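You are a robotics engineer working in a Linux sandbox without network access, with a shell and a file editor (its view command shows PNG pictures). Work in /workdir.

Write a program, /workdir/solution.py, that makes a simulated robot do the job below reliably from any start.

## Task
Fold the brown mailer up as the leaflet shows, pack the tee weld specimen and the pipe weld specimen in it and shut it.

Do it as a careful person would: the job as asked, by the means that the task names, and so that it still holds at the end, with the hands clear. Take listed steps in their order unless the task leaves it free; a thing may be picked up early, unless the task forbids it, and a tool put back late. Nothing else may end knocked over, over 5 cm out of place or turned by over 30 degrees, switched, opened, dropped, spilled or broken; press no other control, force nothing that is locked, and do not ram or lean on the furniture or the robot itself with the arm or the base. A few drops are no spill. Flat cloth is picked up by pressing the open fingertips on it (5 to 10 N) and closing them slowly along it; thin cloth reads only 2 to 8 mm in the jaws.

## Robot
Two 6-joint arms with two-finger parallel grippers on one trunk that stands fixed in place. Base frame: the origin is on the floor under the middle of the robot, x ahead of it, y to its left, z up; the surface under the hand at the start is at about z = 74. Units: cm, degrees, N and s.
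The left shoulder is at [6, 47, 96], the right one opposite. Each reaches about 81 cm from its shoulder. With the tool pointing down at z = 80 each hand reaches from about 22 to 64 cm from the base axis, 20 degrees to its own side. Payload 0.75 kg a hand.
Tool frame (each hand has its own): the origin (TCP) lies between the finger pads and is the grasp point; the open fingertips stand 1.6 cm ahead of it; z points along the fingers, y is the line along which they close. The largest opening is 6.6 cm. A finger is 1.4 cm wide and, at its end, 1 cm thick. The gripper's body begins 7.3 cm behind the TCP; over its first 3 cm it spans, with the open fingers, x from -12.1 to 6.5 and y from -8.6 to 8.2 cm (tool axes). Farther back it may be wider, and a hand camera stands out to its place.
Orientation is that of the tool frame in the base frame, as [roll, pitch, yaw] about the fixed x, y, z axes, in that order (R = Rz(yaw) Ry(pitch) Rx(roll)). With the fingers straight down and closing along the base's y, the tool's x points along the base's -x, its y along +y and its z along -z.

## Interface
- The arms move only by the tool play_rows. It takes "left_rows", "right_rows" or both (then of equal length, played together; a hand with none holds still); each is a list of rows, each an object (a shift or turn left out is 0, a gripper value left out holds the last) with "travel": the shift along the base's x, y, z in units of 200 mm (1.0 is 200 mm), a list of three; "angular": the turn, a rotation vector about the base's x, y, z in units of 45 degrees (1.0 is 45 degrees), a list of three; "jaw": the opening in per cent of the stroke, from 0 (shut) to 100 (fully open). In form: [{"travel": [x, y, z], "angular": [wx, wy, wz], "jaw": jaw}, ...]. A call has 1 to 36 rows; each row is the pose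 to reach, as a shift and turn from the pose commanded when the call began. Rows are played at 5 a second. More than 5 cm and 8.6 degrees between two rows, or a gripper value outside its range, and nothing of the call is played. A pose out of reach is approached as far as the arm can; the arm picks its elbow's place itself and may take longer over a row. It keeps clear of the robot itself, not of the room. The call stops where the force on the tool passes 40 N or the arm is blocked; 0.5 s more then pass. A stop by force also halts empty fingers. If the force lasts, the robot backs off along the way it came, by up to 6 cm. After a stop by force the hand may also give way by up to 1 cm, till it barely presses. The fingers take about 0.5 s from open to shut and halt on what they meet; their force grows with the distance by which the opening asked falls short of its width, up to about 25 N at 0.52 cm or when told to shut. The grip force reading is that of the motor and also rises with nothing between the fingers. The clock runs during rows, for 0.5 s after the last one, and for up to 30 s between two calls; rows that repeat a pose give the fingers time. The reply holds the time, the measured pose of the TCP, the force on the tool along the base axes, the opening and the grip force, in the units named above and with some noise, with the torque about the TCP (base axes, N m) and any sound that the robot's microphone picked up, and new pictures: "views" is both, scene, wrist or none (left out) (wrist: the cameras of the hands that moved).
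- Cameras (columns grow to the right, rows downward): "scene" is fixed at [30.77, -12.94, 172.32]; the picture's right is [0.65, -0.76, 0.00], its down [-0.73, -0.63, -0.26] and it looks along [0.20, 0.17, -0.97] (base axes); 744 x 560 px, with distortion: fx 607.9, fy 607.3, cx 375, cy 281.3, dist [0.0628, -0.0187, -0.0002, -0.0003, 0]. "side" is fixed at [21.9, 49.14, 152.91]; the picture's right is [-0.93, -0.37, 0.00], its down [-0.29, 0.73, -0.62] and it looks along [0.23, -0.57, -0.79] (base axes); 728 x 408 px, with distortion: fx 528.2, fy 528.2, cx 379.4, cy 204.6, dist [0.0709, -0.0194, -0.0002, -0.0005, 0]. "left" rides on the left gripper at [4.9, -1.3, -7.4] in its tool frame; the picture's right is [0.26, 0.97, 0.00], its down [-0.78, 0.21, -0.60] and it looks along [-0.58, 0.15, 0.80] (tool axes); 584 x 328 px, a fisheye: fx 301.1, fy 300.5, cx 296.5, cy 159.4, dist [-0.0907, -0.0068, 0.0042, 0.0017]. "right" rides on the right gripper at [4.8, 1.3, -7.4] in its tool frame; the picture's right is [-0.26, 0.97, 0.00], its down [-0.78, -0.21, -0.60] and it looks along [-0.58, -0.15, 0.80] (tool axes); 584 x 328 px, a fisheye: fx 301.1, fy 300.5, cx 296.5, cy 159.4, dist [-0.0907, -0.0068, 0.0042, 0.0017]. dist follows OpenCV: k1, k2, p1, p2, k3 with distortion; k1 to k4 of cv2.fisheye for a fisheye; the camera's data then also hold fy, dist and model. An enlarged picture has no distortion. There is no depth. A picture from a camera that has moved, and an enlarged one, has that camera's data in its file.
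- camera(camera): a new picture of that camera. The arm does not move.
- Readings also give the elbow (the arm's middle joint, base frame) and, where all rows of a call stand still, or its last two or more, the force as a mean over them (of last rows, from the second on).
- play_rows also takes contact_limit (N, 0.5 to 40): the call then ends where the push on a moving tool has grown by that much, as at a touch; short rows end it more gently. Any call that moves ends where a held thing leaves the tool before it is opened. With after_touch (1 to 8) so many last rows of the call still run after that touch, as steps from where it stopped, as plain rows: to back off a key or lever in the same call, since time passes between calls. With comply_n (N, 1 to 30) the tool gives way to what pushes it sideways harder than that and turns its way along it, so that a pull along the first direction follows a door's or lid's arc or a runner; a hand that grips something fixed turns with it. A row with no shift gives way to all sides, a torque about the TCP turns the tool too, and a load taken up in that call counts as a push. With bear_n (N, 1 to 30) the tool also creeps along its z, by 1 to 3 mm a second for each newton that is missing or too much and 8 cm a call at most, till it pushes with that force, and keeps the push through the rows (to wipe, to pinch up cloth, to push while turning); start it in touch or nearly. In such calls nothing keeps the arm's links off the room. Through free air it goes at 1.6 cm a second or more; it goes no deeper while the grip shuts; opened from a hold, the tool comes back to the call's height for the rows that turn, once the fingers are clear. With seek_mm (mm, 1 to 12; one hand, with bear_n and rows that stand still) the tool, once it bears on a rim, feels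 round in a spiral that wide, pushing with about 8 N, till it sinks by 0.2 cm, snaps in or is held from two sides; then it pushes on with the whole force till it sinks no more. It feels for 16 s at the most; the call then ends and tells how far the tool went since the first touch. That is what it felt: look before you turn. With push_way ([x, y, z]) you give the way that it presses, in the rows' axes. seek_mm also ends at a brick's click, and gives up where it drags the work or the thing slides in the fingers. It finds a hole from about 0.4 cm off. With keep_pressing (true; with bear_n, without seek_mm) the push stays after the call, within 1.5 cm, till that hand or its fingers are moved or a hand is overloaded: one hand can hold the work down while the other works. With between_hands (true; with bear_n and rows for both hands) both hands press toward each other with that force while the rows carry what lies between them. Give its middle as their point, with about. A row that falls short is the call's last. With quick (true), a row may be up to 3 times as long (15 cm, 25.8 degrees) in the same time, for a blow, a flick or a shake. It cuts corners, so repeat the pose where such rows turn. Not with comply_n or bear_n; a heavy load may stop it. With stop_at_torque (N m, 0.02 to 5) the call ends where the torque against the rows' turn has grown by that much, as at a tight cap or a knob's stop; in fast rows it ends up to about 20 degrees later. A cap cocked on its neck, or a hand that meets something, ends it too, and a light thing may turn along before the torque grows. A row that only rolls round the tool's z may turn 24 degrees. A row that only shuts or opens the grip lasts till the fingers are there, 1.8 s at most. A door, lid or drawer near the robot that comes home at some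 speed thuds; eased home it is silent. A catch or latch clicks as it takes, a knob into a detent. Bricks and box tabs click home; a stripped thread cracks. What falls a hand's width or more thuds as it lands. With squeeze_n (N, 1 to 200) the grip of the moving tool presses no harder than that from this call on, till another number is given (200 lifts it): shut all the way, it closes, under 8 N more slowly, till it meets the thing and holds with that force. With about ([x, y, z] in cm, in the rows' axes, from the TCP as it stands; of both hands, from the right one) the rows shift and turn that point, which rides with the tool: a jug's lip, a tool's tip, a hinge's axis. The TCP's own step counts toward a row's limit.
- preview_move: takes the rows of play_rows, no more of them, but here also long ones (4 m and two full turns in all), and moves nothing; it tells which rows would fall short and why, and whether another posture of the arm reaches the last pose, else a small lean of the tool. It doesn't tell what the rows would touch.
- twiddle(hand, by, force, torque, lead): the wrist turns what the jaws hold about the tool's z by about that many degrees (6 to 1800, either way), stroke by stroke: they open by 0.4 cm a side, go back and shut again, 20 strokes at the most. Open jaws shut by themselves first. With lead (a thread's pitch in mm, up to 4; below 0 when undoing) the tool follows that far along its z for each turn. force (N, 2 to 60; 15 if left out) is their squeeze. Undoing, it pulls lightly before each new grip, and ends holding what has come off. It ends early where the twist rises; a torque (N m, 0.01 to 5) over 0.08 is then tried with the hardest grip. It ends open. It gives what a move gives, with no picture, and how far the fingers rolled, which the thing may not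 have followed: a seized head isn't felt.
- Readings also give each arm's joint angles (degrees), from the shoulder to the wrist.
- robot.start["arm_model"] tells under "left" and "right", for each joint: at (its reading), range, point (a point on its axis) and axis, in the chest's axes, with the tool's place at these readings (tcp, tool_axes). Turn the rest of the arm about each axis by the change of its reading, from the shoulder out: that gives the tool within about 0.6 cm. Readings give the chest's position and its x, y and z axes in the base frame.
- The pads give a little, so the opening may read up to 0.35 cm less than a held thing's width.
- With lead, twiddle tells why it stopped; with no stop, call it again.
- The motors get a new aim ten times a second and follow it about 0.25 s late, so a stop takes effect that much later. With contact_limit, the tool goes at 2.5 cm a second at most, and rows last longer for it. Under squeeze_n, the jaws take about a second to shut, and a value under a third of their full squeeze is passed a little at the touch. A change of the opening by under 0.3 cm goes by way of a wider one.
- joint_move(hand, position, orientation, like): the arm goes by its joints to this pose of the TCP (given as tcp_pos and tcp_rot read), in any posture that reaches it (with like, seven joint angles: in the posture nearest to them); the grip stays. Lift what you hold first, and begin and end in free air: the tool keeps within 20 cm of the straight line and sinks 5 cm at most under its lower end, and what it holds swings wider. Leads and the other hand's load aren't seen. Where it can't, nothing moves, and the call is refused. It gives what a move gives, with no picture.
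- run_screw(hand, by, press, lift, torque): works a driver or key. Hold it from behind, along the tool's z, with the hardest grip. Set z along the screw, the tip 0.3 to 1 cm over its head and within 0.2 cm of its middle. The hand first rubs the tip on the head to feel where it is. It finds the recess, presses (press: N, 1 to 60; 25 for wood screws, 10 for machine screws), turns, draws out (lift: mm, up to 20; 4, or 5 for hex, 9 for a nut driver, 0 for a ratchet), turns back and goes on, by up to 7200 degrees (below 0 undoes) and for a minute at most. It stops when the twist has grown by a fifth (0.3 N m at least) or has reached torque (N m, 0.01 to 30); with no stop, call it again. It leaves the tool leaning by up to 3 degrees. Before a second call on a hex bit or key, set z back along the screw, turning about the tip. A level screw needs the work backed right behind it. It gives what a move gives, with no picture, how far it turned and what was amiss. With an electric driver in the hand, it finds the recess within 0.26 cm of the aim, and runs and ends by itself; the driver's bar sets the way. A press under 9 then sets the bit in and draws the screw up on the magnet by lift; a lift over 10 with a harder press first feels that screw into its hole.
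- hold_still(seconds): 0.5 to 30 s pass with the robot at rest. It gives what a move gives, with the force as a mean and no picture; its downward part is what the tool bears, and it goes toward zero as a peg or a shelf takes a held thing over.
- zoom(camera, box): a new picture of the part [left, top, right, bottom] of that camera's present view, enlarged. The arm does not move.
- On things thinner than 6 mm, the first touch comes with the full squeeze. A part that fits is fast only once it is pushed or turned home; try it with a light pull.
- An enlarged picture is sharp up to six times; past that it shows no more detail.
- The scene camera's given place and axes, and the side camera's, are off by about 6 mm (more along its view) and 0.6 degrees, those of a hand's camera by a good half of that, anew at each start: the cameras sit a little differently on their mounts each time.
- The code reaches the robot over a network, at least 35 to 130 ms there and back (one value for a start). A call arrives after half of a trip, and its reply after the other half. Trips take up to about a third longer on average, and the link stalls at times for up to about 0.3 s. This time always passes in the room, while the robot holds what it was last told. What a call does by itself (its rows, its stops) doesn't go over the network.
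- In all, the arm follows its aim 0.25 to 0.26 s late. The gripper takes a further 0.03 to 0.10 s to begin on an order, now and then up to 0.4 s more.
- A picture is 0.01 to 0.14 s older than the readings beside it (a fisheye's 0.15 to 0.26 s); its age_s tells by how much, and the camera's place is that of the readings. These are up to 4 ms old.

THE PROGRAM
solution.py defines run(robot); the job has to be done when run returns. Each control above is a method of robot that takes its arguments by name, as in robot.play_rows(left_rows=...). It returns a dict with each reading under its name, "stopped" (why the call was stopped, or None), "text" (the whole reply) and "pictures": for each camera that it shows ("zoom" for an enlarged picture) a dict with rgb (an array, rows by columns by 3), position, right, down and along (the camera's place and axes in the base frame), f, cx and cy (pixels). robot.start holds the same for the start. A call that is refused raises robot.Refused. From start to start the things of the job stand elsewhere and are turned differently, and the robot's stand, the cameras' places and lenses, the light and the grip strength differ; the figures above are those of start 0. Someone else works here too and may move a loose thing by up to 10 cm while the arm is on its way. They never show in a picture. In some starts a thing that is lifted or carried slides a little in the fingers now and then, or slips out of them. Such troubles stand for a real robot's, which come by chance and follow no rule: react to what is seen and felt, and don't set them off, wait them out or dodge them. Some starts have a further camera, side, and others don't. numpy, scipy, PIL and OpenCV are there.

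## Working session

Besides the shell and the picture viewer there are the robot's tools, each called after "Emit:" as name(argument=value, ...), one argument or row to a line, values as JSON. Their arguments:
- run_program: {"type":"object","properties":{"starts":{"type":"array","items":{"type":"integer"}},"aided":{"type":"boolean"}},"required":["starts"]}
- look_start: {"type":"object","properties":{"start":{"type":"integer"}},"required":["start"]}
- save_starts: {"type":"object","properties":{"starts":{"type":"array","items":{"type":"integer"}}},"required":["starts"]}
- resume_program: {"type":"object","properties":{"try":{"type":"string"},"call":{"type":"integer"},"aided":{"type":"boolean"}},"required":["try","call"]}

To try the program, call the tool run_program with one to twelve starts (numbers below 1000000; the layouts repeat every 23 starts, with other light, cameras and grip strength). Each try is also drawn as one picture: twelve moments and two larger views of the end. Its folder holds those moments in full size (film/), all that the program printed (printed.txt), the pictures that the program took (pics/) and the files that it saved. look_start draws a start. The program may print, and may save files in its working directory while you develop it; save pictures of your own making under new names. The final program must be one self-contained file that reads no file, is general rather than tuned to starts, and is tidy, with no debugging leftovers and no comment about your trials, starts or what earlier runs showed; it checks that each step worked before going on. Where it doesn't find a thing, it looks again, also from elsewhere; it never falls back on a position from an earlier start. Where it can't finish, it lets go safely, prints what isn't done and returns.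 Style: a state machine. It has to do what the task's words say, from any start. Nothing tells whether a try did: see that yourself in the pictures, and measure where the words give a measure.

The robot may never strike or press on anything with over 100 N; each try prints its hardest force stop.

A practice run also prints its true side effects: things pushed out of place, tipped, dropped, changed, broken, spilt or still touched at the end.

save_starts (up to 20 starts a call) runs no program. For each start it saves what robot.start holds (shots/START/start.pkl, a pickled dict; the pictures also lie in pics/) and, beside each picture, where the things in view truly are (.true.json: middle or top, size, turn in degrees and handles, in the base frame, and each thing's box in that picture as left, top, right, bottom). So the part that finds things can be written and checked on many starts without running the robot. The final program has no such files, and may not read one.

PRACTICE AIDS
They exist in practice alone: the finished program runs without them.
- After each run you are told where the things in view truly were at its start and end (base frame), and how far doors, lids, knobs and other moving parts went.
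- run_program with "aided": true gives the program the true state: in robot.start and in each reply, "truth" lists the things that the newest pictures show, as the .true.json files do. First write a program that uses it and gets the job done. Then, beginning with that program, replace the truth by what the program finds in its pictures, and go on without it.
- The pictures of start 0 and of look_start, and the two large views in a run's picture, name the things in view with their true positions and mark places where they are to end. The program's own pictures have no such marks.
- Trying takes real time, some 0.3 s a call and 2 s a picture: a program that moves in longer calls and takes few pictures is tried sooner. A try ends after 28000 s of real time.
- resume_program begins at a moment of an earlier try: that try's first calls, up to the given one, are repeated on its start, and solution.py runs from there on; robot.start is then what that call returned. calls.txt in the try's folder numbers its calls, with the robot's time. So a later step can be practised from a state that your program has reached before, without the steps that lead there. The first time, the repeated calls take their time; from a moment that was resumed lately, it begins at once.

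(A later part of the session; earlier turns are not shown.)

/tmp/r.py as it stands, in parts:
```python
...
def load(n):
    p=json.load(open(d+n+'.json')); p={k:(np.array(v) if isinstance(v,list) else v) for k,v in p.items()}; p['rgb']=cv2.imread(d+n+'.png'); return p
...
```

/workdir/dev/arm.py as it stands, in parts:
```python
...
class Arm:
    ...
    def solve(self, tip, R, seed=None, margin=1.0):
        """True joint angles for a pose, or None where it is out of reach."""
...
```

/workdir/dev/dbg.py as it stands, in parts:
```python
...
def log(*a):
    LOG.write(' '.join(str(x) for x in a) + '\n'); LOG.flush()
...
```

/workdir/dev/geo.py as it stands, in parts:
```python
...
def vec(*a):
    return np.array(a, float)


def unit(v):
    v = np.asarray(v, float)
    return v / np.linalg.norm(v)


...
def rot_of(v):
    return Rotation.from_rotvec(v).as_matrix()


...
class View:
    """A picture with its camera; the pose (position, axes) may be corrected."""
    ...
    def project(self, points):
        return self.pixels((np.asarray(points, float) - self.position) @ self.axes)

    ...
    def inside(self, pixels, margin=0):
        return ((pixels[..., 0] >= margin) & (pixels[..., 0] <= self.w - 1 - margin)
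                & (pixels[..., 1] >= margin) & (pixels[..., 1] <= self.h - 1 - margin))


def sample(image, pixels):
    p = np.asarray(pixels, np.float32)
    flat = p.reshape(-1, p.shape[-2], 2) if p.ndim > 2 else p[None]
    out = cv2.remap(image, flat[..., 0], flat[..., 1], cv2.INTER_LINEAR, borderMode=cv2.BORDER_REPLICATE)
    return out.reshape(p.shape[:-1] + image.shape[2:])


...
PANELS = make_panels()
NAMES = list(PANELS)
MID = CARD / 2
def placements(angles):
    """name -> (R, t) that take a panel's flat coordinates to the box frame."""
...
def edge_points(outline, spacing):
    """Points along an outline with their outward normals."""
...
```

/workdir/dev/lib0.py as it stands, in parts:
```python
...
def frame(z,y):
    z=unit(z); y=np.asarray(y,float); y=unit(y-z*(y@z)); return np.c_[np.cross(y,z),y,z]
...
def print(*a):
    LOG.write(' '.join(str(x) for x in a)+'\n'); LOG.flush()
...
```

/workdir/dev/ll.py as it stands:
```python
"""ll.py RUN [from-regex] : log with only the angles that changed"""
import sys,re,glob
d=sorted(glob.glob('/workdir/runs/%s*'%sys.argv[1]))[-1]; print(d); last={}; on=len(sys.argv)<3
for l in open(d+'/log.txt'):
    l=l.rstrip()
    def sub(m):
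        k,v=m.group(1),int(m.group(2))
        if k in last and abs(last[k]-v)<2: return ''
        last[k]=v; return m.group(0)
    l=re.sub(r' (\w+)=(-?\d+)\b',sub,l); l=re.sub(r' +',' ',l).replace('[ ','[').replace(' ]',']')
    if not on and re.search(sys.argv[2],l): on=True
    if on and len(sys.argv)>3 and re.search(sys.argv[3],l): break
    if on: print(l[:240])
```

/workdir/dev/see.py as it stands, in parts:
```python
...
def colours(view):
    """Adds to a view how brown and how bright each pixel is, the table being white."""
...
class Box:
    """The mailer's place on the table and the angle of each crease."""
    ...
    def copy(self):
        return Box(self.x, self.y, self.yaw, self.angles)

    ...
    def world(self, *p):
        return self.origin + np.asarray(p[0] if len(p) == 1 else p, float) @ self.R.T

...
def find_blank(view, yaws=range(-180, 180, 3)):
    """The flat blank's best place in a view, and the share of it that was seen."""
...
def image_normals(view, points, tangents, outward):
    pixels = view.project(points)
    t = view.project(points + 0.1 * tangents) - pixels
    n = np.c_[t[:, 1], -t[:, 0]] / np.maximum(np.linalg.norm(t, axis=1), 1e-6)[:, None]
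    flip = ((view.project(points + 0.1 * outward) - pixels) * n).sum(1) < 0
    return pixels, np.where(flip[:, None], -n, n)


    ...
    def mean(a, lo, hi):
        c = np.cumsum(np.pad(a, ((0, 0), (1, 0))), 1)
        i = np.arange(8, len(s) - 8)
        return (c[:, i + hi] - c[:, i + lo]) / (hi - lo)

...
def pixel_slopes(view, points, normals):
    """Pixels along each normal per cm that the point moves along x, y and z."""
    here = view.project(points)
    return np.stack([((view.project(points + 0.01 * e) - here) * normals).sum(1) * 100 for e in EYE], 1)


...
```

```bash
cd /workdir; for s in 0 19 22; do echo $s; ls -l --time-style=full-iso runs/055_start$s/ | awk '{print $7,$9}' | sort | sed -n '2,3p;$p'; done; python3 dev/ll.py 055_start19 | cut -c1-220; python3 dev/ll.py 055_start22 | head -12| cut -c1-220; python3 dev/ll.py 055_start0 "LOOK #317" | head -12 | cut -c1-220
```

```text
0
00:00:00.000000000 calls.txt
00:00:00.000000000 film.png
15:41:03.339035151 film
19
00:00:00.000000000 calls.txt
00:00:00.000000000 film.png
15:28:52.295009956 film
22
00:00:00.000000000 calls.txt
00:00:00.000000000 film.png
15:27:59.607008140 film
/workdir/runs/055_start19
== done survey call 3 t 4.1
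cal [(array([1.38, 0.73, -0.4 , -3.27, 1.76, -4.43]), array([-0.1 , -0.27, 0.05, 0.16, 0.29, 0.09])), (array([0.28, 0.28, 0.06, -1.21, 2.24, -0.34]), array([-0.42, 0.44, 0.36, -0.03, -0.37, -0.05]))] [29.75 -4.29 74.] -7
== done calibrate call 65 t 98.1
drag pressed [(-0.18), (-0.26)] t112 #72 l[-13.96 0.08 0.12] e[0.04 0.08 0.47] F[-7 -2 17] g0.0 r[14.02 0.03 0.04] e[0.02 0.03 0.39] F[2 -3 13] g0.0 | (30.4, -4.3, 74.1, -79.0, 0)
dragged t115 #73 l[-17.49 3.28 0.14] e[0.47 -0.11 0.49] F[10 3 -1] g0.0 r[10.02 -0.97 0.07] e[0.47 0.83 0.42] F[7 -5 7] g0.0 | (30.8, -0.7, 74.1, -87.0, 0)
LOOK #79 (30.8, -0.6, 74.2, -87.0, 0)
== done square_up call 79 t 120.7
holder [(-0.28)] t131 #85 l[-6.2 16.85 0.44] e[0.06 0.4 0.37] F[0 1 4] g0.0 r[14.78 16.68 6.03] e[-0.22 -0.02 0.03] F[7 -6 2] g0.0 | (30.8, -0.6, 74.2, -87.0, 0)
peel touched -0.33 t136 #89 r[14.54 16.54 0.02] e[0.01 0.06 0.17] F[-1 1 7] g0.0 | (30.8, -0.6, 74.2, -87.0, 0)
peel pushed t137 #90 l[-6.02 16.97 0.41] e[-0.27 0.52 0.34] F[-11 -7 4] g0.0 r[13.86 17.16 0.04] e[1.21 0.46 0.19] F[17 -14 10] g0.0 | (30.9, -0.7, 74.2, -86.0, 0)
creep t139 #91 r[13.78 17.24 0.09] e[1.13 0.54 -0.26] F[-3 8 -5] g0.0 | (31.0, -0.7, 74.2, -86.0, 0)
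creep t141 #92 r[13.77 17.19 0.3] e[1.12 0.49 -0.55] F[-2 7 -9] g0.0 | (31.0, -0.7, 74.2, -86.0, 0) wingR=3
peel 21.33 t142 #93 r[13.64 17.36 1.23] e[1.33 0.66 -0.62] F[3 1 -8] g0.0 | (31.1, -0.7, 74.2, -86.0, 1) wingR=11
peel 34.67 t143 #94 r[13.27 17.49 2.44] e[1.36 0.79 -0.42] F[2 2 -9] g0.0 | (31.2, -0.7, 74.3, -85.0, 1) wingR=23
peel 48.0 t144 #95 r[12.55 17.48 3.53] e[1.02 0.78 -0.19] F[0 3 -8] g0.0 | (31.2, -0.8, 74.2, -85.0, 0) wingR=41
peel 61.33 t145 #96 r[10.86 16.92 4.28] e[-0.13 0.22 0.04] F[9 -8 2] g0.0 | (31.1, -0.8, 74.2, -85.0, 0) wingR=15
peel 74.67 t145 #97 r[10.06 16.72 4.31] e[-0.25 0.02 0.07] F[10 -9 2] g0.0 | (31.1, -0.8, 74.2, -85.0, 0)
peel 88.0 t146 #98 r[8.96 16.79 4.29] e[-0.22 0.09 0.05] F[10 -10 3] g0.0 | (31.1, -0.8, 74.2, -85.0, 0)
LOOK #106 (31.0, -0.8, 74.2, -85.0, 0)
== done lift_wing call 106 t 159.7
holder [(-0.36)] t172 #113 l[-3.13 0.62 0.57] e[-0.05 0.1 0.29] F[-9 -3 10] g0.0 r[13.91 16.92 3.95] e[0.2 -0.08 0.09] F[1 -2 3] g4.1 | (31.0, -0.9, 74.1, -85.0, 0)
!! #118 stopped in row 6 (right hand): the force on the tool passed its limit at 40 N (the readings are from after the stop); the commanded pose is now the measured one []
 {'left_ft_force': [-1.5, 1.7, 3.3], 'left_torque': [-0.13, 0.11, -0.05], 'left_gripper_force': 26.1, 'left_joint angles': [72.8, 42.0, 0.0, 94.3, -49.5, 41.0, 142.8], 'right_ft_force': [11.3, 8.1, -1.7], 'right_torque':
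^^^^^^^^^^^^^^^^^^^^^^^^^^^^^^^^^^^^^^^^^^^^^^^^^^^^^^^^^^^^^^^^^^^^^^^^^^^^^^^^^^^^^^^^^^^
 File "solution.py", line 417, in go
 return self.move({arm: path}, **options)
 ~~~~~~~~~^^^^^^^^^^^^^^^^^^^^^^^^
 File "solution.py", line 414, in move
 return self.follow(self.plan(paths, speed), hold, **options)
 ~~~~~~~~~~~^^^^^^^^^^^^^^^^^^^^^^^^^^^^^^^^^^^^^^^^^^
 File "solution.py", line 429, in follow
 return self.play(steps, **options)
 ~~~~~~~~~^^^^^^^^^^^^^^^^^^
 File "solution.py", line 1441, in play
 return super().play(steps, **k)
 ~~~~~~~~~~~~^^^^^^^^^^^^
 File "solution.py", line 464, in play
 raise Trouble(stopped or 'a pose was out of reach')
<run_path>.Trouble: stopped in row 6 (right hand): the force on the tool passed its limit at 40 N (the readings are from after the stop); the commanded pose is now the measured one

/workdir/runs/055_start22
== done survey call 3 t 3.8
cal [(array([-1.85, 0.06, 0.04, 1.73, 1.68, -5.1]), array([0.1 , 0.02, -0.09, -0. , -0.2 , 0.07])), (array([-0.05, 0.22, -0.1 , 1.83, -2.38, 0.74]), array([-0.24, -0.41, 0.15, -0.25, -0.39, 0.04]))] [33.56 7.46 74.] -58.
== done calibrate call 65 t 102.3
drag pressed [(-0.1), (-0.25)] t116 #72 l[-14.14 0.05 0.2] e[-0.14 0.05 0.55] F[-7 -1 23] g0.0 r[14.11 0.03 0.05] e[0.11 0.03 0.4] F[1 -2 9] g0.0 | (33.3, 7.0, 74.1, -60.0, 0)
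dragged t120 #73 l[-5.45 3.11 0.19] e[0.14 -0.28 0.54] F[-14 -3 16] g0.0 r[18.58 -11.06 0.09] e[0.23 0.06 0.44] F[-2 7 -5] g0.0 | (37.3, 0.0, 74.1, -72.0, 0)
LOOK #79 (37.3, 0.0, 74.2, -72.0, 0)
== done square_up call 79 t 126.3
holder [(-0.18)] t139 #86 l[-5.93 16.47 0.54] e[0.33 0.02 0.47] F[2 2 7] g0.0 r[15.08 16.71 6.01] e[0.08 0.01 0.01] F[4 -12 1] g0.0 | (37.3, 0.0, 74.2, -72.0, 0)
peel touched -0.36 t143 #89 r[14.59 16.52 -0.01] e[0.06 0.04 0.14] F[3 -8 9] g0.0 | (37.3, 0.0, 74.2, -72.0, 0)
"<string>", line 1, in <module>
 File "solution.py", line 945, in lift_wing
/workdir/runs/055_start0
LOOK #317 (37.9, -0.1, 74.1, -88.0, 0)
== done look call 317 t 639.6
above t645 #319 l[-22.37 -4.69 19.08] e[-0.07 -0.08 0.08] F[2 3 -1] g6.3 r[25.62 9.24 3.86] e[0.14 0.33 0.37] F[0 2 4] g6.5 | (37.9, -0.1, 74.1, -88.0, 0) tee(47.6, -25.2, 74.8, -33.0, 0) pipe(61.1, 22.3, 74.8, 99.0, 0)
settled t648 #322 r[25.52 8.85 3.46] e[0.03 -0.06 -0.03] F[-6 11 -5] g6.5 | (37.9, -0.1, 74.1, -88.0, 0) tee(47.6, -25.2, 74.8, -33.0, 0) pipe(61.1, 22.3, 74.8, 99.0, 0)
gripped tee 16 4.2 t652 #324 r[25.48 8.77 0.57] e[-0.01 -0.14 0.08] F[2 -4 6] g4.1 | (37.9, -0.1, 74.1, -88.0, 0) tee(47.6, -25.2, 74.8, -33.0, 0) pipe(61.1, 22.3, 74.8, 99.0, 0)
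!! #325 stopped in row 6 (right hand): the held thing left the tool; the commanded pose is now the measured one []
 {'left_ft_force': [-1.2, -1.2, 0.5], 'left_torque': [0.12, 0.04, -0.01], 'left_gripper_force': 0.1, 'left_joint angles': [35.1, -8.2, 0.0, 126.0, 20.6, 42.5, -46.0], 'right_ft_force': [-2.1, -2.1, 2.6], 'right_torque': 
 "solution.py", line 1241, in pick
 self.go(arm, (tip + 9 * Z,), speed=8, carrying=True)
 ~~~~~~~^^^^^^^^^^^^^^^^^^^^^^^^^^^^^^^^^^^^^^^^^^^^^
 File "solution.py", line 417, in go
```

```bash
cd /workdir
python3 - <<'E'
import pickle,glob,cv2,numpy as np
rows=[]
for f in ['runs/055_start0/look128.pkl','runs/055_start0/look238.pkl','runs/055_start0/look289.pkl']:
    r=pickle.load(open(f,'rb')); v=[x['rgb'] for x in r['views']]
    b=cv2.resize(v[2],(int(v[2].shape[1]*328/v[2].shape[0]),328)); rows.append(np.hstack([v[0],v[1],b]))
w=max(r.shape[1] for r in rows)
cv2.imwrite('w/a.png',np.vstack([np.pad(r,((0,0),(0,w-r.shape[1]),(0,0))) for r in rows])[...,::-1])
E
ls runs/*/look*.pkl | wc -l; ls runs/*/look*.pkl | cut -d/ -f2 | uniq -c | tr '\n' ' '
```

```text
77
      3 017_start14       2 018_start14       2 019_start14       1 020_start14       2 021_start14       1 022_start14       1 023_start14       1 025_start14       1 026_start14       1 029_start14       3 032_start14       1 033_start14       4 034_start14       1 035_start14       1 036_start14       1 037_start14       2 040_start14       5 041_start14       6 042_start14       6 043_start14       6 044_start14       2 045_start14       1 046_start14       1 047_start14       1 048_start14       1 049_start14       1 050_start14       1 051_start14       1 052_start14       2 053_start14       2 054_start14      10 055_start0       2 055_start19       1 055_start22 
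```

View /workdir/w/a.png

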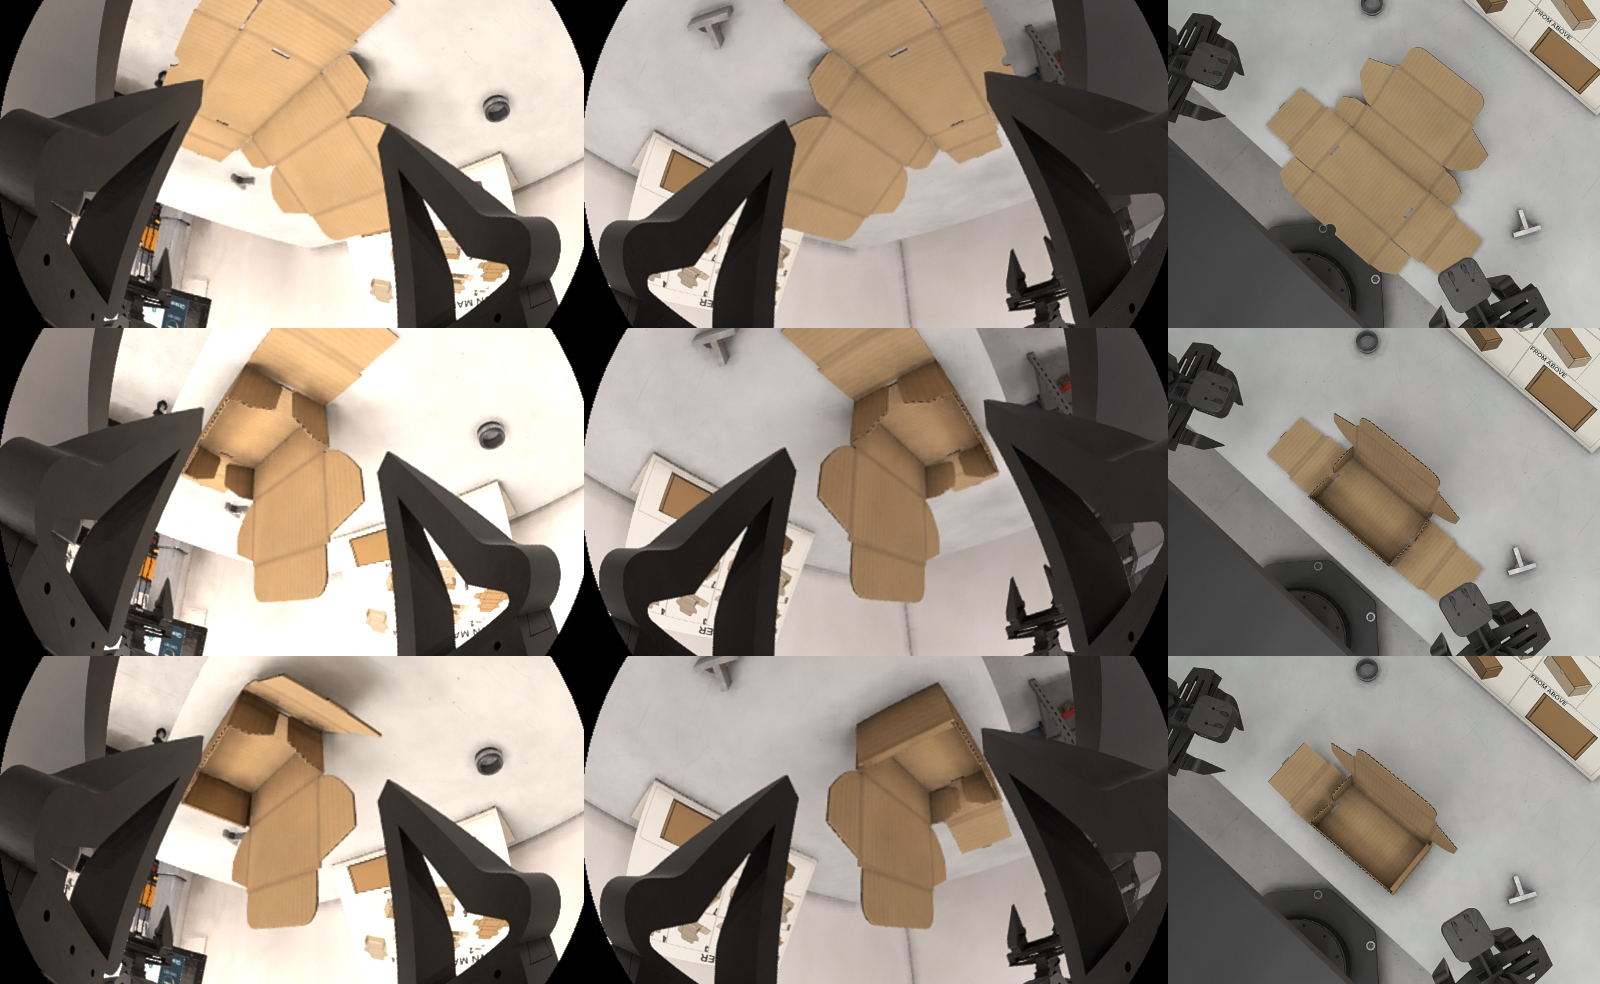

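```bash
cd /workdir; cat > dev/fit.py <<'E'


# ---------------------------------------------------------------- seeing the mailer while it is being folded

CREASES = NAMES[1:]
CELL, CORNER = 0.1, vec(-23, -12)


def blank_chart():
    """The flat blank as a picture in which each panel has its number, from 1."""
    chart = np.zeros((400, 460), np.uint8)
    for number, panel in enumerate(PANELS.values(), 1):
        cv2.fillPoly(chart, [np.round(((np.array(panel[3]) - CORNER) / CELL - 0.5) * 8).astype(np.int32)], number, shift=3)
    return chart


def lineage(name):
    return [] if name == 'floor' else [name] + lineage(PANELS[name][0])


CHART = blank_chart()
EDGES = [edge_points(panel[3], 0.5) for panel in PANELS.values()]
EDGE_POINT, EDGE_OUT = (np.concatenate(a) for a in zip(*EDGES))
EDGE_PANEL = np.concatenate([[i] * len(points) for i, (points, _) in enumerate(EDGES)])
CARRIED = np.array([[crease in lineage(name) for crease in CREASES] for name in NAMES])


def frames(box):
    """Axes and origins of all panels in the base frame."""
    Rs, ts = map(np.array, zip(*placements(box.angles).values()))
    return box.R @ Rs, box.world(ts)


def cast(axes, origins, eye, rays):
    """The panel that each ray meets first (-1 for none) and how far off."""
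    o = np.einsum('pi,pij->pj', eye - origins, axes).astype(np.float32)[:, :, None]
    d = axes.transpose(0, 2, 1).astype(np.float32) @ rays.T.astype(np.float32)
    far = -o[:, 2] / np.where(np.abs(d[:, 2]) < 1e-4, 1e-4, d[:, 2])
    u, v = ((o[:, i] + far * d[:, i] - np.float32(CORNER[i])) / CELL for i in (0, 1))
    met = cv2.remap(CHART, u, v, cv2.INTER_NEAREST) == np.arange(1, len(axes) + 1)[:, None]
    far = np.where(met & (far > 0), far, np.inf)
    nearest = far.min(0)
    return np.where(np.isfinite(nearest), far.argmin(0), -1), nearest


class Evidence:
    """A thinned-out view: which of its rays show card, which show table, and how bright the card is."""

    def __init__(self, view, box, step):
        pixels = np.mgrid[2:view.w - 2:step, 2:view.h - 2:step].reshape(2, -1).T
        brown, light = (a[pixels[:, 1], pixels[:, 0]] for a in (view.brown, view.light))
        rays = view.rays(pixels)
        near = np.linalg.norm(np.cross(box.world(0, 4, 3) - view.position, rays), axis=1) < 30
        keep = near & ((brown > 0.55) | (light > 0.5))
        self.eye, self.rays = view.position, rays[keep]
        self.card, self.shade = brown[keep] > 0.55, np.log(light[keep] + 0.05)

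    def cost(self, axes, origins):
        """Low where the panels cover card and nothing else, and each is of one shade."""
        panel = cast(axes, origins, self.eye, self.rays)[0]
        good = (panel >= 0) & self.card
        count, total = np.bincount(panel[good], None, len(NAMES)), np.bincount(panel[good], self.shade[good], len(NAMES))
        spread = 8 * (self.shade[good] - (total / np.maximum(count, 1))[panel[good]]) ** 2
        return (panel >= 0).sum() - 2 * good.sum() + np.minimum(spread, 1.2).sum()


def search_box(views, box, loose, wide):
    """The mailer as it roughly is. loose: crease -> the angles that it may have besides those near the expected one."""
    evidence = [Evidence(view, box, 5 if view.fisheye else 7) for view in views]
    expected = box.angles

    def cost(b, some=evidence):
        axes, origins = frames(b)
        return sum(e.cost(axes, origins) for e in some) + sum(
            (0.02 if k in loose else 0.4) * min(abs(b.angles[k] - expected[k]), 40) for k in CREASES)

    def shifted(b, x, y, yaw):
        return Box(b.x + x, b.y + y, b.yaw + yaw, b.angles)

    def folded(b, name, angle):
        return Box(b.x, b.y, b.yaw, {**b.angles, name: angle})

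    if wide:
        grid = np.mgrid[-12:13:2, -12:13:2, -24:25:12].reshape(3, -1).T
        box = min((shifted(box, *move) for move in grid), key=lambda b: cost(b, evidence[-1:]))
    for size in (1.0, 0.5, 0.3):
        for name, angles in loose.items():
            box = min([box] + [folded(box, name, a) for a in angles[size < 1::2]], key=cost)
        for _ in range(3):
            before = box
            for way in np.diag([size, size, 4 * size]):
                box = min((shifted(box, *(k * way)) for k in (0, -1, 1, -2, 2)), key=cost)
            if box.x == before.x and box.y == before.y and box.yaw == before.yaw:
                break
        for name in CREASES:
            box = min((folded(box, name, box.angles[name] + k * 12 * size) for k in (0, -1, 1)), key=cost)
    return box


def find_edges(view, box, reach):
    """The card's edges that a view should show: their points, panels, image normals, offsets in pixels and weights."""
    axes, origins = frames(box)
    R = axes[EDGE_PANEL]
    points = np.einsum('nij,nj->ni', R, EDGE_POINT) + origins[EDGE_PANEL]
    out, face = np.einsum('nij,nj->ni', R, EDGE_OUT), R[:, :, 2]
    pixels, normals = image_normals(view, points, np.cross(face, out), out)
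    points += face * MID * np.sign(((view.project(points + MID * face) - pixels) * normals).sum(1))[:, None]
    pixels = view.project(points)
    distance = np.linalg.norm(points - view.position, axis=1)
    inner, depth = cast(axes, origins, view.position, view.rays(pixels - 3.5 * normals))
    outer, behind = cast(axes, origins, view.position, view.rays(pixels + 3.5 * normals))
    rim = outer < 0
    step = (behind > distance + 1.0) | (np.abs((axes[outer, :, 2] * face).sum(1)) < 0.8)
    shown = view.inside(pixels, reach + 4) & (inner == EDGE_PANEL) & (outer != EDGE_PANEL) & (rim | step) & (behind > distance - 1.0)
    points, pixels, normals, rim = points[shown], pixels[shown], normals[shown], rim[shown]
    s = np.arange(-reach - 3, reach + 3.01, 0.5)
    line = pixels[:, None] + s[None, :, None] * normals[:, None]
    card, light = np.clip(sample(view.brown, line), 0, 1), sample(view.light, line)

    def sides(a):
        total = np.cumsum(a, 1)
        return (total[:, 5:-7] - total[:, :-12]) / 5, (total[:, 11:-1] - total[:, 6:-6]) / 5
    (card_in, card_out), (shade_in, shade_out) = sides(card), sides(np.log(light + 0.05))
    strength = np.where(rim[:, None], (card_in - card_out) * np.clip((shade_out + 1.2) / 0.4, 0.3, 1),
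                        2 * np.abs(shade_in - shade_out) * np.minimum(card_in, card_out))
    s = s[6:-6]
    i = (strength * np.exp(-0.5 * (s / reach) ** 2))[:, 1:-1].argmax(1) + 1
    low, peak, high = (strength[np.arange(len(i)), i + k] for k in (-1, 0, 1))
    offset = s[i] + np.clip(0.25 * (high - low) / np.maximum(2 * peak - low - high, 1e-3), -0.5, 0.5)
    weight = np.clip((peak - 0.12) / 0.4, 0, 1) * np.where(rim, 1, 0.5)
    return points, EDGE_PANEL[shown], normals, offset, weight


def refine_box(views, box, play, slack=(3, 3, 10, 6)):
    """Fits the mailer, and each view's camera within its play (cm, degrees), to the card's edges.

    slack: how far x, y, yaw and the creases may stray. Returns the mailer and the share of the edges that fit.
    """
    box, own = box.copy(), 3 + len(CREASES)
    spread = np.concatenate([slack[:3], [slack[3]] * len(CREASES)] + [np.repeat(p, 3) for p in play])
    moved = np.zeros(len(spread))
    for reach in (10, 7, 5, 3, 3):
        axes, origins = frames(box)
        hinges = np.array([[R @ vec(*PANELS[n][1], 0) + t, R @ PANELS[n][2]] for n, R, t in zip(CREASES, axes[1:], origins[1:])])
        parts = []
        for k, view in enumerate(views):
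            points, panels, normals, offset, weight = find_edges(view, box, reach)
            slopes = pixel_slopes(view, points, normals)
            J = np.zeros((len(points), len(spread)))
            J[:, :2], J[:, 2] = slopes[:, :2], np.radians(np.cross(points - box.origin, slopes)[:, 2])
            J[:, 3:own] = np.radians((np.cross(points[:, None] - hinges[:, 0], slopes[:, None]) * hinges[:, 1]).sum(2)) * CARRIED[panels]
            J[:, own + 6 * k:own + 6 * k + 6] = -np.c_[slopes, np.radians(np.cross(points - view.position, slopes))]
            parts.append((J, offset, weight))
        J, offset, weight = map(np.concatenate, zip(*parts))
        step = np.zeros(len(spread))
        for _ in range(6):
            w = weight / (1 + ((offset - J @ step) / (reach / 3)) ** 2) / 4 ** 2
            step = np.linalg.solve(J.T @ (w[:, None] * J) + np.diag(spread ** -2.0), J.T @ (w * offset) - moved / spread ** 2)
        moved += step
        box = Box(box.x + step[0], box.y + step[1], box.yaw + step[2], {k: box.angles[k] + a for k, a in zip(CREASES, step[3:])})
        for view, change in zip(views, step[own:].reshape(-1, 6)):
            view.position, view.axes = view.position + change[:3], rot_of(np.radians(change[3:])) @ view.axes
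    return box, np.mean((weight > 0.2) & (np.abs(offset - J @ step) < 1.5))
E
cat > dev/t_fit.py <<'E'
import sys,pickle,glob,time,os
exec(''.join(open(f'/workdir/dev/{p}.py').read() for p in 'geo arm see cali room fit'.split()))
np.set_printoptions(precision=2,suppress=True,linewidth=200)
def load(f):
    r=pickle.load(open(f,'rb')); vs=[]
    for d in r['views']:
        v=View.__new__(View); v.__dict__=dict(d); vs.append(colours(v))
    mk=lambda d: Box(d['x'],d['y'],d['yaw'],d['angles'])
    return vs,mk(r['expect']),mk(r['box']),r
REG={}
def reg(st):
    if st not in REG:
        f=sorted(glob.glob(f'/workdir/runs/*_start{st}/look0[6-9]*.pkl'))[0]; vs,e,t,_=load(f); v=vs[2]; p0=v.position.copy()
        seen,_=find_blank(v,t.yaw+np.arange(-6,7,1)); D=t.R@seen.R.T
        a=unit(t.origin-v.position); b=unit(seen.origin-v.position); v.axes=rot_of(np.cross(b,a))@v.axes
        for _ in range(2): _,q=refine_box([v],t,[(0.6,0.6)],(.01,.01,.01,.01))
        REG[st]=(v.position,v.axes); print('reg',st,v.position-p0,round(q,2))
    return REG[st]
def draw(vs,b,name='/workdir/w/a.png'):
    ims=[]
    for v in vs:
        im=cv2.resize(v.rgb[...,::-1],None,fx=2,fy=2); P,_,N,o,w=find_edges(v,b,3); px=v.project(P)
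        for p,n,oo,ww in zip(px,N,o,w): cv2.circle(im,tuple(np.round((p*2+.5)*4).astype(int)),6,(0,255,0) if ww>.2 and abs(oo)<1.5 else (0,0,255),-1,cv2.LINE_AA,2)
        ims.append(im)
    a=np.vstack([cv2.resize(i,None,fx=.75,fy=.75) for i in ims[:2]]); c=cv2.resize(ims[2],(int(ims[2].shape[1]*a.shape[0]/ims[2].shape[0]),a.shape[0]))
    cv2.imwrite(name,np.hstack([a,c[:,150:-150]]))
if __name__=='__main__':
  for f in [g for a in sys.argv[1:] for g in sorted(glob.glob(f'/workdir/runs/{a}.pkl'))]:
    st=f.split('/')[-2].split('start')[1]; vs,e,t,r=load(f); vs[2].position,vs[2].axes=reg(st); t0=time.time()
    loose={k:np.arange(-10,130,5.) for k in CREASES if abs(e.angles[k]-t.angles[k])>8}
    b=search_box(vs,e,loose,False); t1=time.time()
    b2,q=refine_box(vs,b,[(0.1,0.3),(0.1,0.3),(0.02,0.03)])
    err=lambda b,lim: '%5.2f %5.2f %4.1f '%(b.x-t.x,b.y-t.y,b.yaw-t.yaw)+' '.join('%s%+.0f'%(k,b.angles[k]-t.angles[k]) for k in CREASES if abs(b.angles[k]-t.angles[k])>lim)
    print(f[14:17],st,f[-7:-4],'%.1f %.1f q%.2f'%(t1-t0,time.time()-t1,q),err(b2,3),'   | coarse',err(b,8),'| exp',err(e,8))
  draw(vs,b2)
E
python3 dev/t_fit.py '055*/look*'
```

```text
reg 0 [ 0.19 -0.09 -0.19] 0.96
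055 0 079 1.8 0.2 q0.68  0.02  0.03 -0.1     | coarse -0.06  0.11 -0.4  | exp -1.06  0.11 -0.4 
055 0 106 1.8 0.2 q0.69 -0.04  0.01 -0.1     | coarse -0.10  0.20 -1.0  | exp -0.60  0.20 -1.0 
055 0 128 2.1 0.2 q0.54 -0.10 -0.01  0.2     | coarse  0.00  0.00  0.0  | exp  0.00  0.00  0.0 back+10
055 0 146 1.8 0.2 q0.55 -0.07  0.02  0.1     | coarse  0.14  0.20 -0.4  | exp -0.36 -0.10 -0.4 
055 0 176 1.7 0.2 q0.61 -0.07  0.02  0.2 back-6 outerR-3 topR+6 topL-4    | coarse  0.80  0.10  0.0 front-9 outerR-9 bearL+9 | exp -0.20  0.10  0.0 
055 0 207 2.2 0.2 q0.64 -0.05 -0.01  0.4 topR+3 topL-4    | coarse -0.10 -0.10  1.0 front+18 | exp -0.10 -0.10 -1.0 back+8
055 0 238 1.9 0.2 q0.69 -0.04 -0.00  0.1     | coarse  0.00 -0.00  0.0 front+15 | exp -0.30 -0.00  0.0 
055 0 257 1.8 0.3 q0.68 -0.05 -0.05  0.1 topL-6    | coarse -0.10 -0.20  0.0 front+12 | exp -0.10 -0.20  0.0 
055 0 289 2.4 0.4 q0.61 -0.15 -0.03  0.0 tuck-4 wingR-4 topR-6 innerR-6    | coarse -0.00  0.10  0.0 front+9 tuck-18 wingR-12 wingL-9 | exp -0.00  0.10  0.0 topR+8
055 0 317 2.6 0.2 q0.63 -0.09  0.07 -0.4 topR-4 innerR-3    | coarse -0.00 -0.10 -1.0 front+13 | exp -0.50  0.20 -1.0 topL+8
reg 19 [-0.4  -0.09  1.17] 0.93
055 19 079 1.9 0.6 q0.65  0.02  0.03 -0.1 outerR+6 topR-10 innerR-3 fearL-10 outerL-4 topL+8 innerL-3    | coarse -0.12  0.29 -1.5 front-8 outerR+14 topR-12 fearL-12 outerL-8 | exp -0.42  0.59 -2.7 
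055 19 106 2.1 0.2 q0.67  0.04 -0.01 -0.7 front-4 fearL-6 topL-3    | coarse -0.20  0.20 -2.0 front-12 | exp -0.20  0.20 -2.0 wingR+31
reg 22 [0.17 0.2  0.57] 1.0
055 22 079 2.3 0.2 q0.68  0.03  0.01 -0.1 topR+4    | coarse  0.15 -0.04 -0.0  | exp -4.15 -0.54 -19.2 
```

```bash
cd /workdir; ls dev; wc -l dev/*.py; cat dev/all.txt; cat dev/mk.py
```

```text
all.txt
arm.py
cal.py
cal2.py
cal3.py
cal4.py
cal5.py
cali.py
clear.py
dbg.py
dj.py
e1.py
e2.py
e3.py
e4.py
fit.py
geo.py
grip.py
items.py
l.sh
lay.py
lib0.py
ll.py
mk.py
mk.sh
mock.py
mont.py
reach.py
room.py
search.py
see.py
t_cal.py
t_find.py
t_fit.py
t_grip.py
t_lag.py
t_look.py
task.py
task2.py
task3.py
task4.py
   280 dev/arm.py
    56 dev/cal.py
    46 dev/cal2.py
    36 dev/cal3.py
    33 dev/cal4.py
    24 dev/cal5.py
    71 dev/cali.py
    39 dev/clear.py
    23 dev/dbg.py
    97 dev/dj.py
    20 dev/e1.py
    21 dev/e2.py
    20 dev/e3.py
    25 dev/e4.py
   163 dev/fit.py
   211 dev/geo.py
    14 dev/grip.py
    21 dev/items.py
    15 dev/lay.py
   109 dev/lib0.py
    13 dev/ll.py
    12 dev/mk.py
    56 dev/mock.py
    17 dev/mont.py
    13 dev/reach.py
    38 dev/room.py
    58 dev/search.py
   132 dev/see.py
    24 dev/t_cal.py
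     9 dev/t_find.py
    35 dev/t_fit.py
    15 dev/t_grip.py
    16 dev/t_lag.py
     5 dev/t_look.py
   198 dev/task.py
   136 dev/task2.py
   130 dev/task3.py
   182 dev/task4.py
  2413 total
survey calibrate square_up lift_wing lift_lid raise_front hold_flap(-1) set_front set_back unhold(-1) hold_wall(-1,-2.6) fold_ear(1,'front') fold_ear(1,'back') leave_wall(-1,-2.6) look hold_wall(1,-2.6) fold_ear(-1,'front') fold_ear(-1,'back') leave_wall(1,-2.6) look hold_wall(1,5.5) raise_side(-1) lower_side(-1) leave_wall(1,5.5) look hold_wall(-1,5.5) straighten_back(1) raise_side(1) roll_side(1) leave_wall(-1,5.5) look hold_wall(1,5.5) raise_side(-1) roll_side(-1) leave_wall(1,5.5) look pack(1,job.item('tee')) pack(-1,job.item('pipe')) look hold_lid(-1) fold_wing(1) leave_lid(-1) look hold_lid(1) fold_wing(-1) leave_lid(1) look fold_tuck look shut look
"""mk.py [RUNDIR:STATE] step... -> solution.py (dev build)"""
import sys,glob,pickle,base64,zlib,ast,os
os.chdir('/workdir'); a=sys.argv[1:]; res=''
if ':' in a[0]:
    r,st=a.pop(0).split(':'); d=sorted(glob.glob(f'runs/{r}*'))[0]; D=pickle.load(open(f'{d}/state_{st}.pkl','rb'))
    def strip(x):
        if isinstance(x,dict): return {k:(None if k in('rgb','light','brown') else strip(v)) for k,v in x.items()}
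        if isinstance(x,tuple): return tuple(strip(v) for v in x)
        return x
    D=strip(D); res=base64.b64encode(zlib.compress(pickle.dumps(D))).decode(); print('resume',os.path.basename(d),'call',D[0])
parts=[p for p in 'geo arm see cali room fit items task task2 task3 task4 dbg dj'.split() if os.path.exists(f'dev/{p}.py')]
s=''.join(open(f'dev/{p}.py').read() for p in parts)+f'\nRESUME={res!r}\nSTEPS={a!r}\n'; ast.parse(s); open('solution.py','w').write(s)
```

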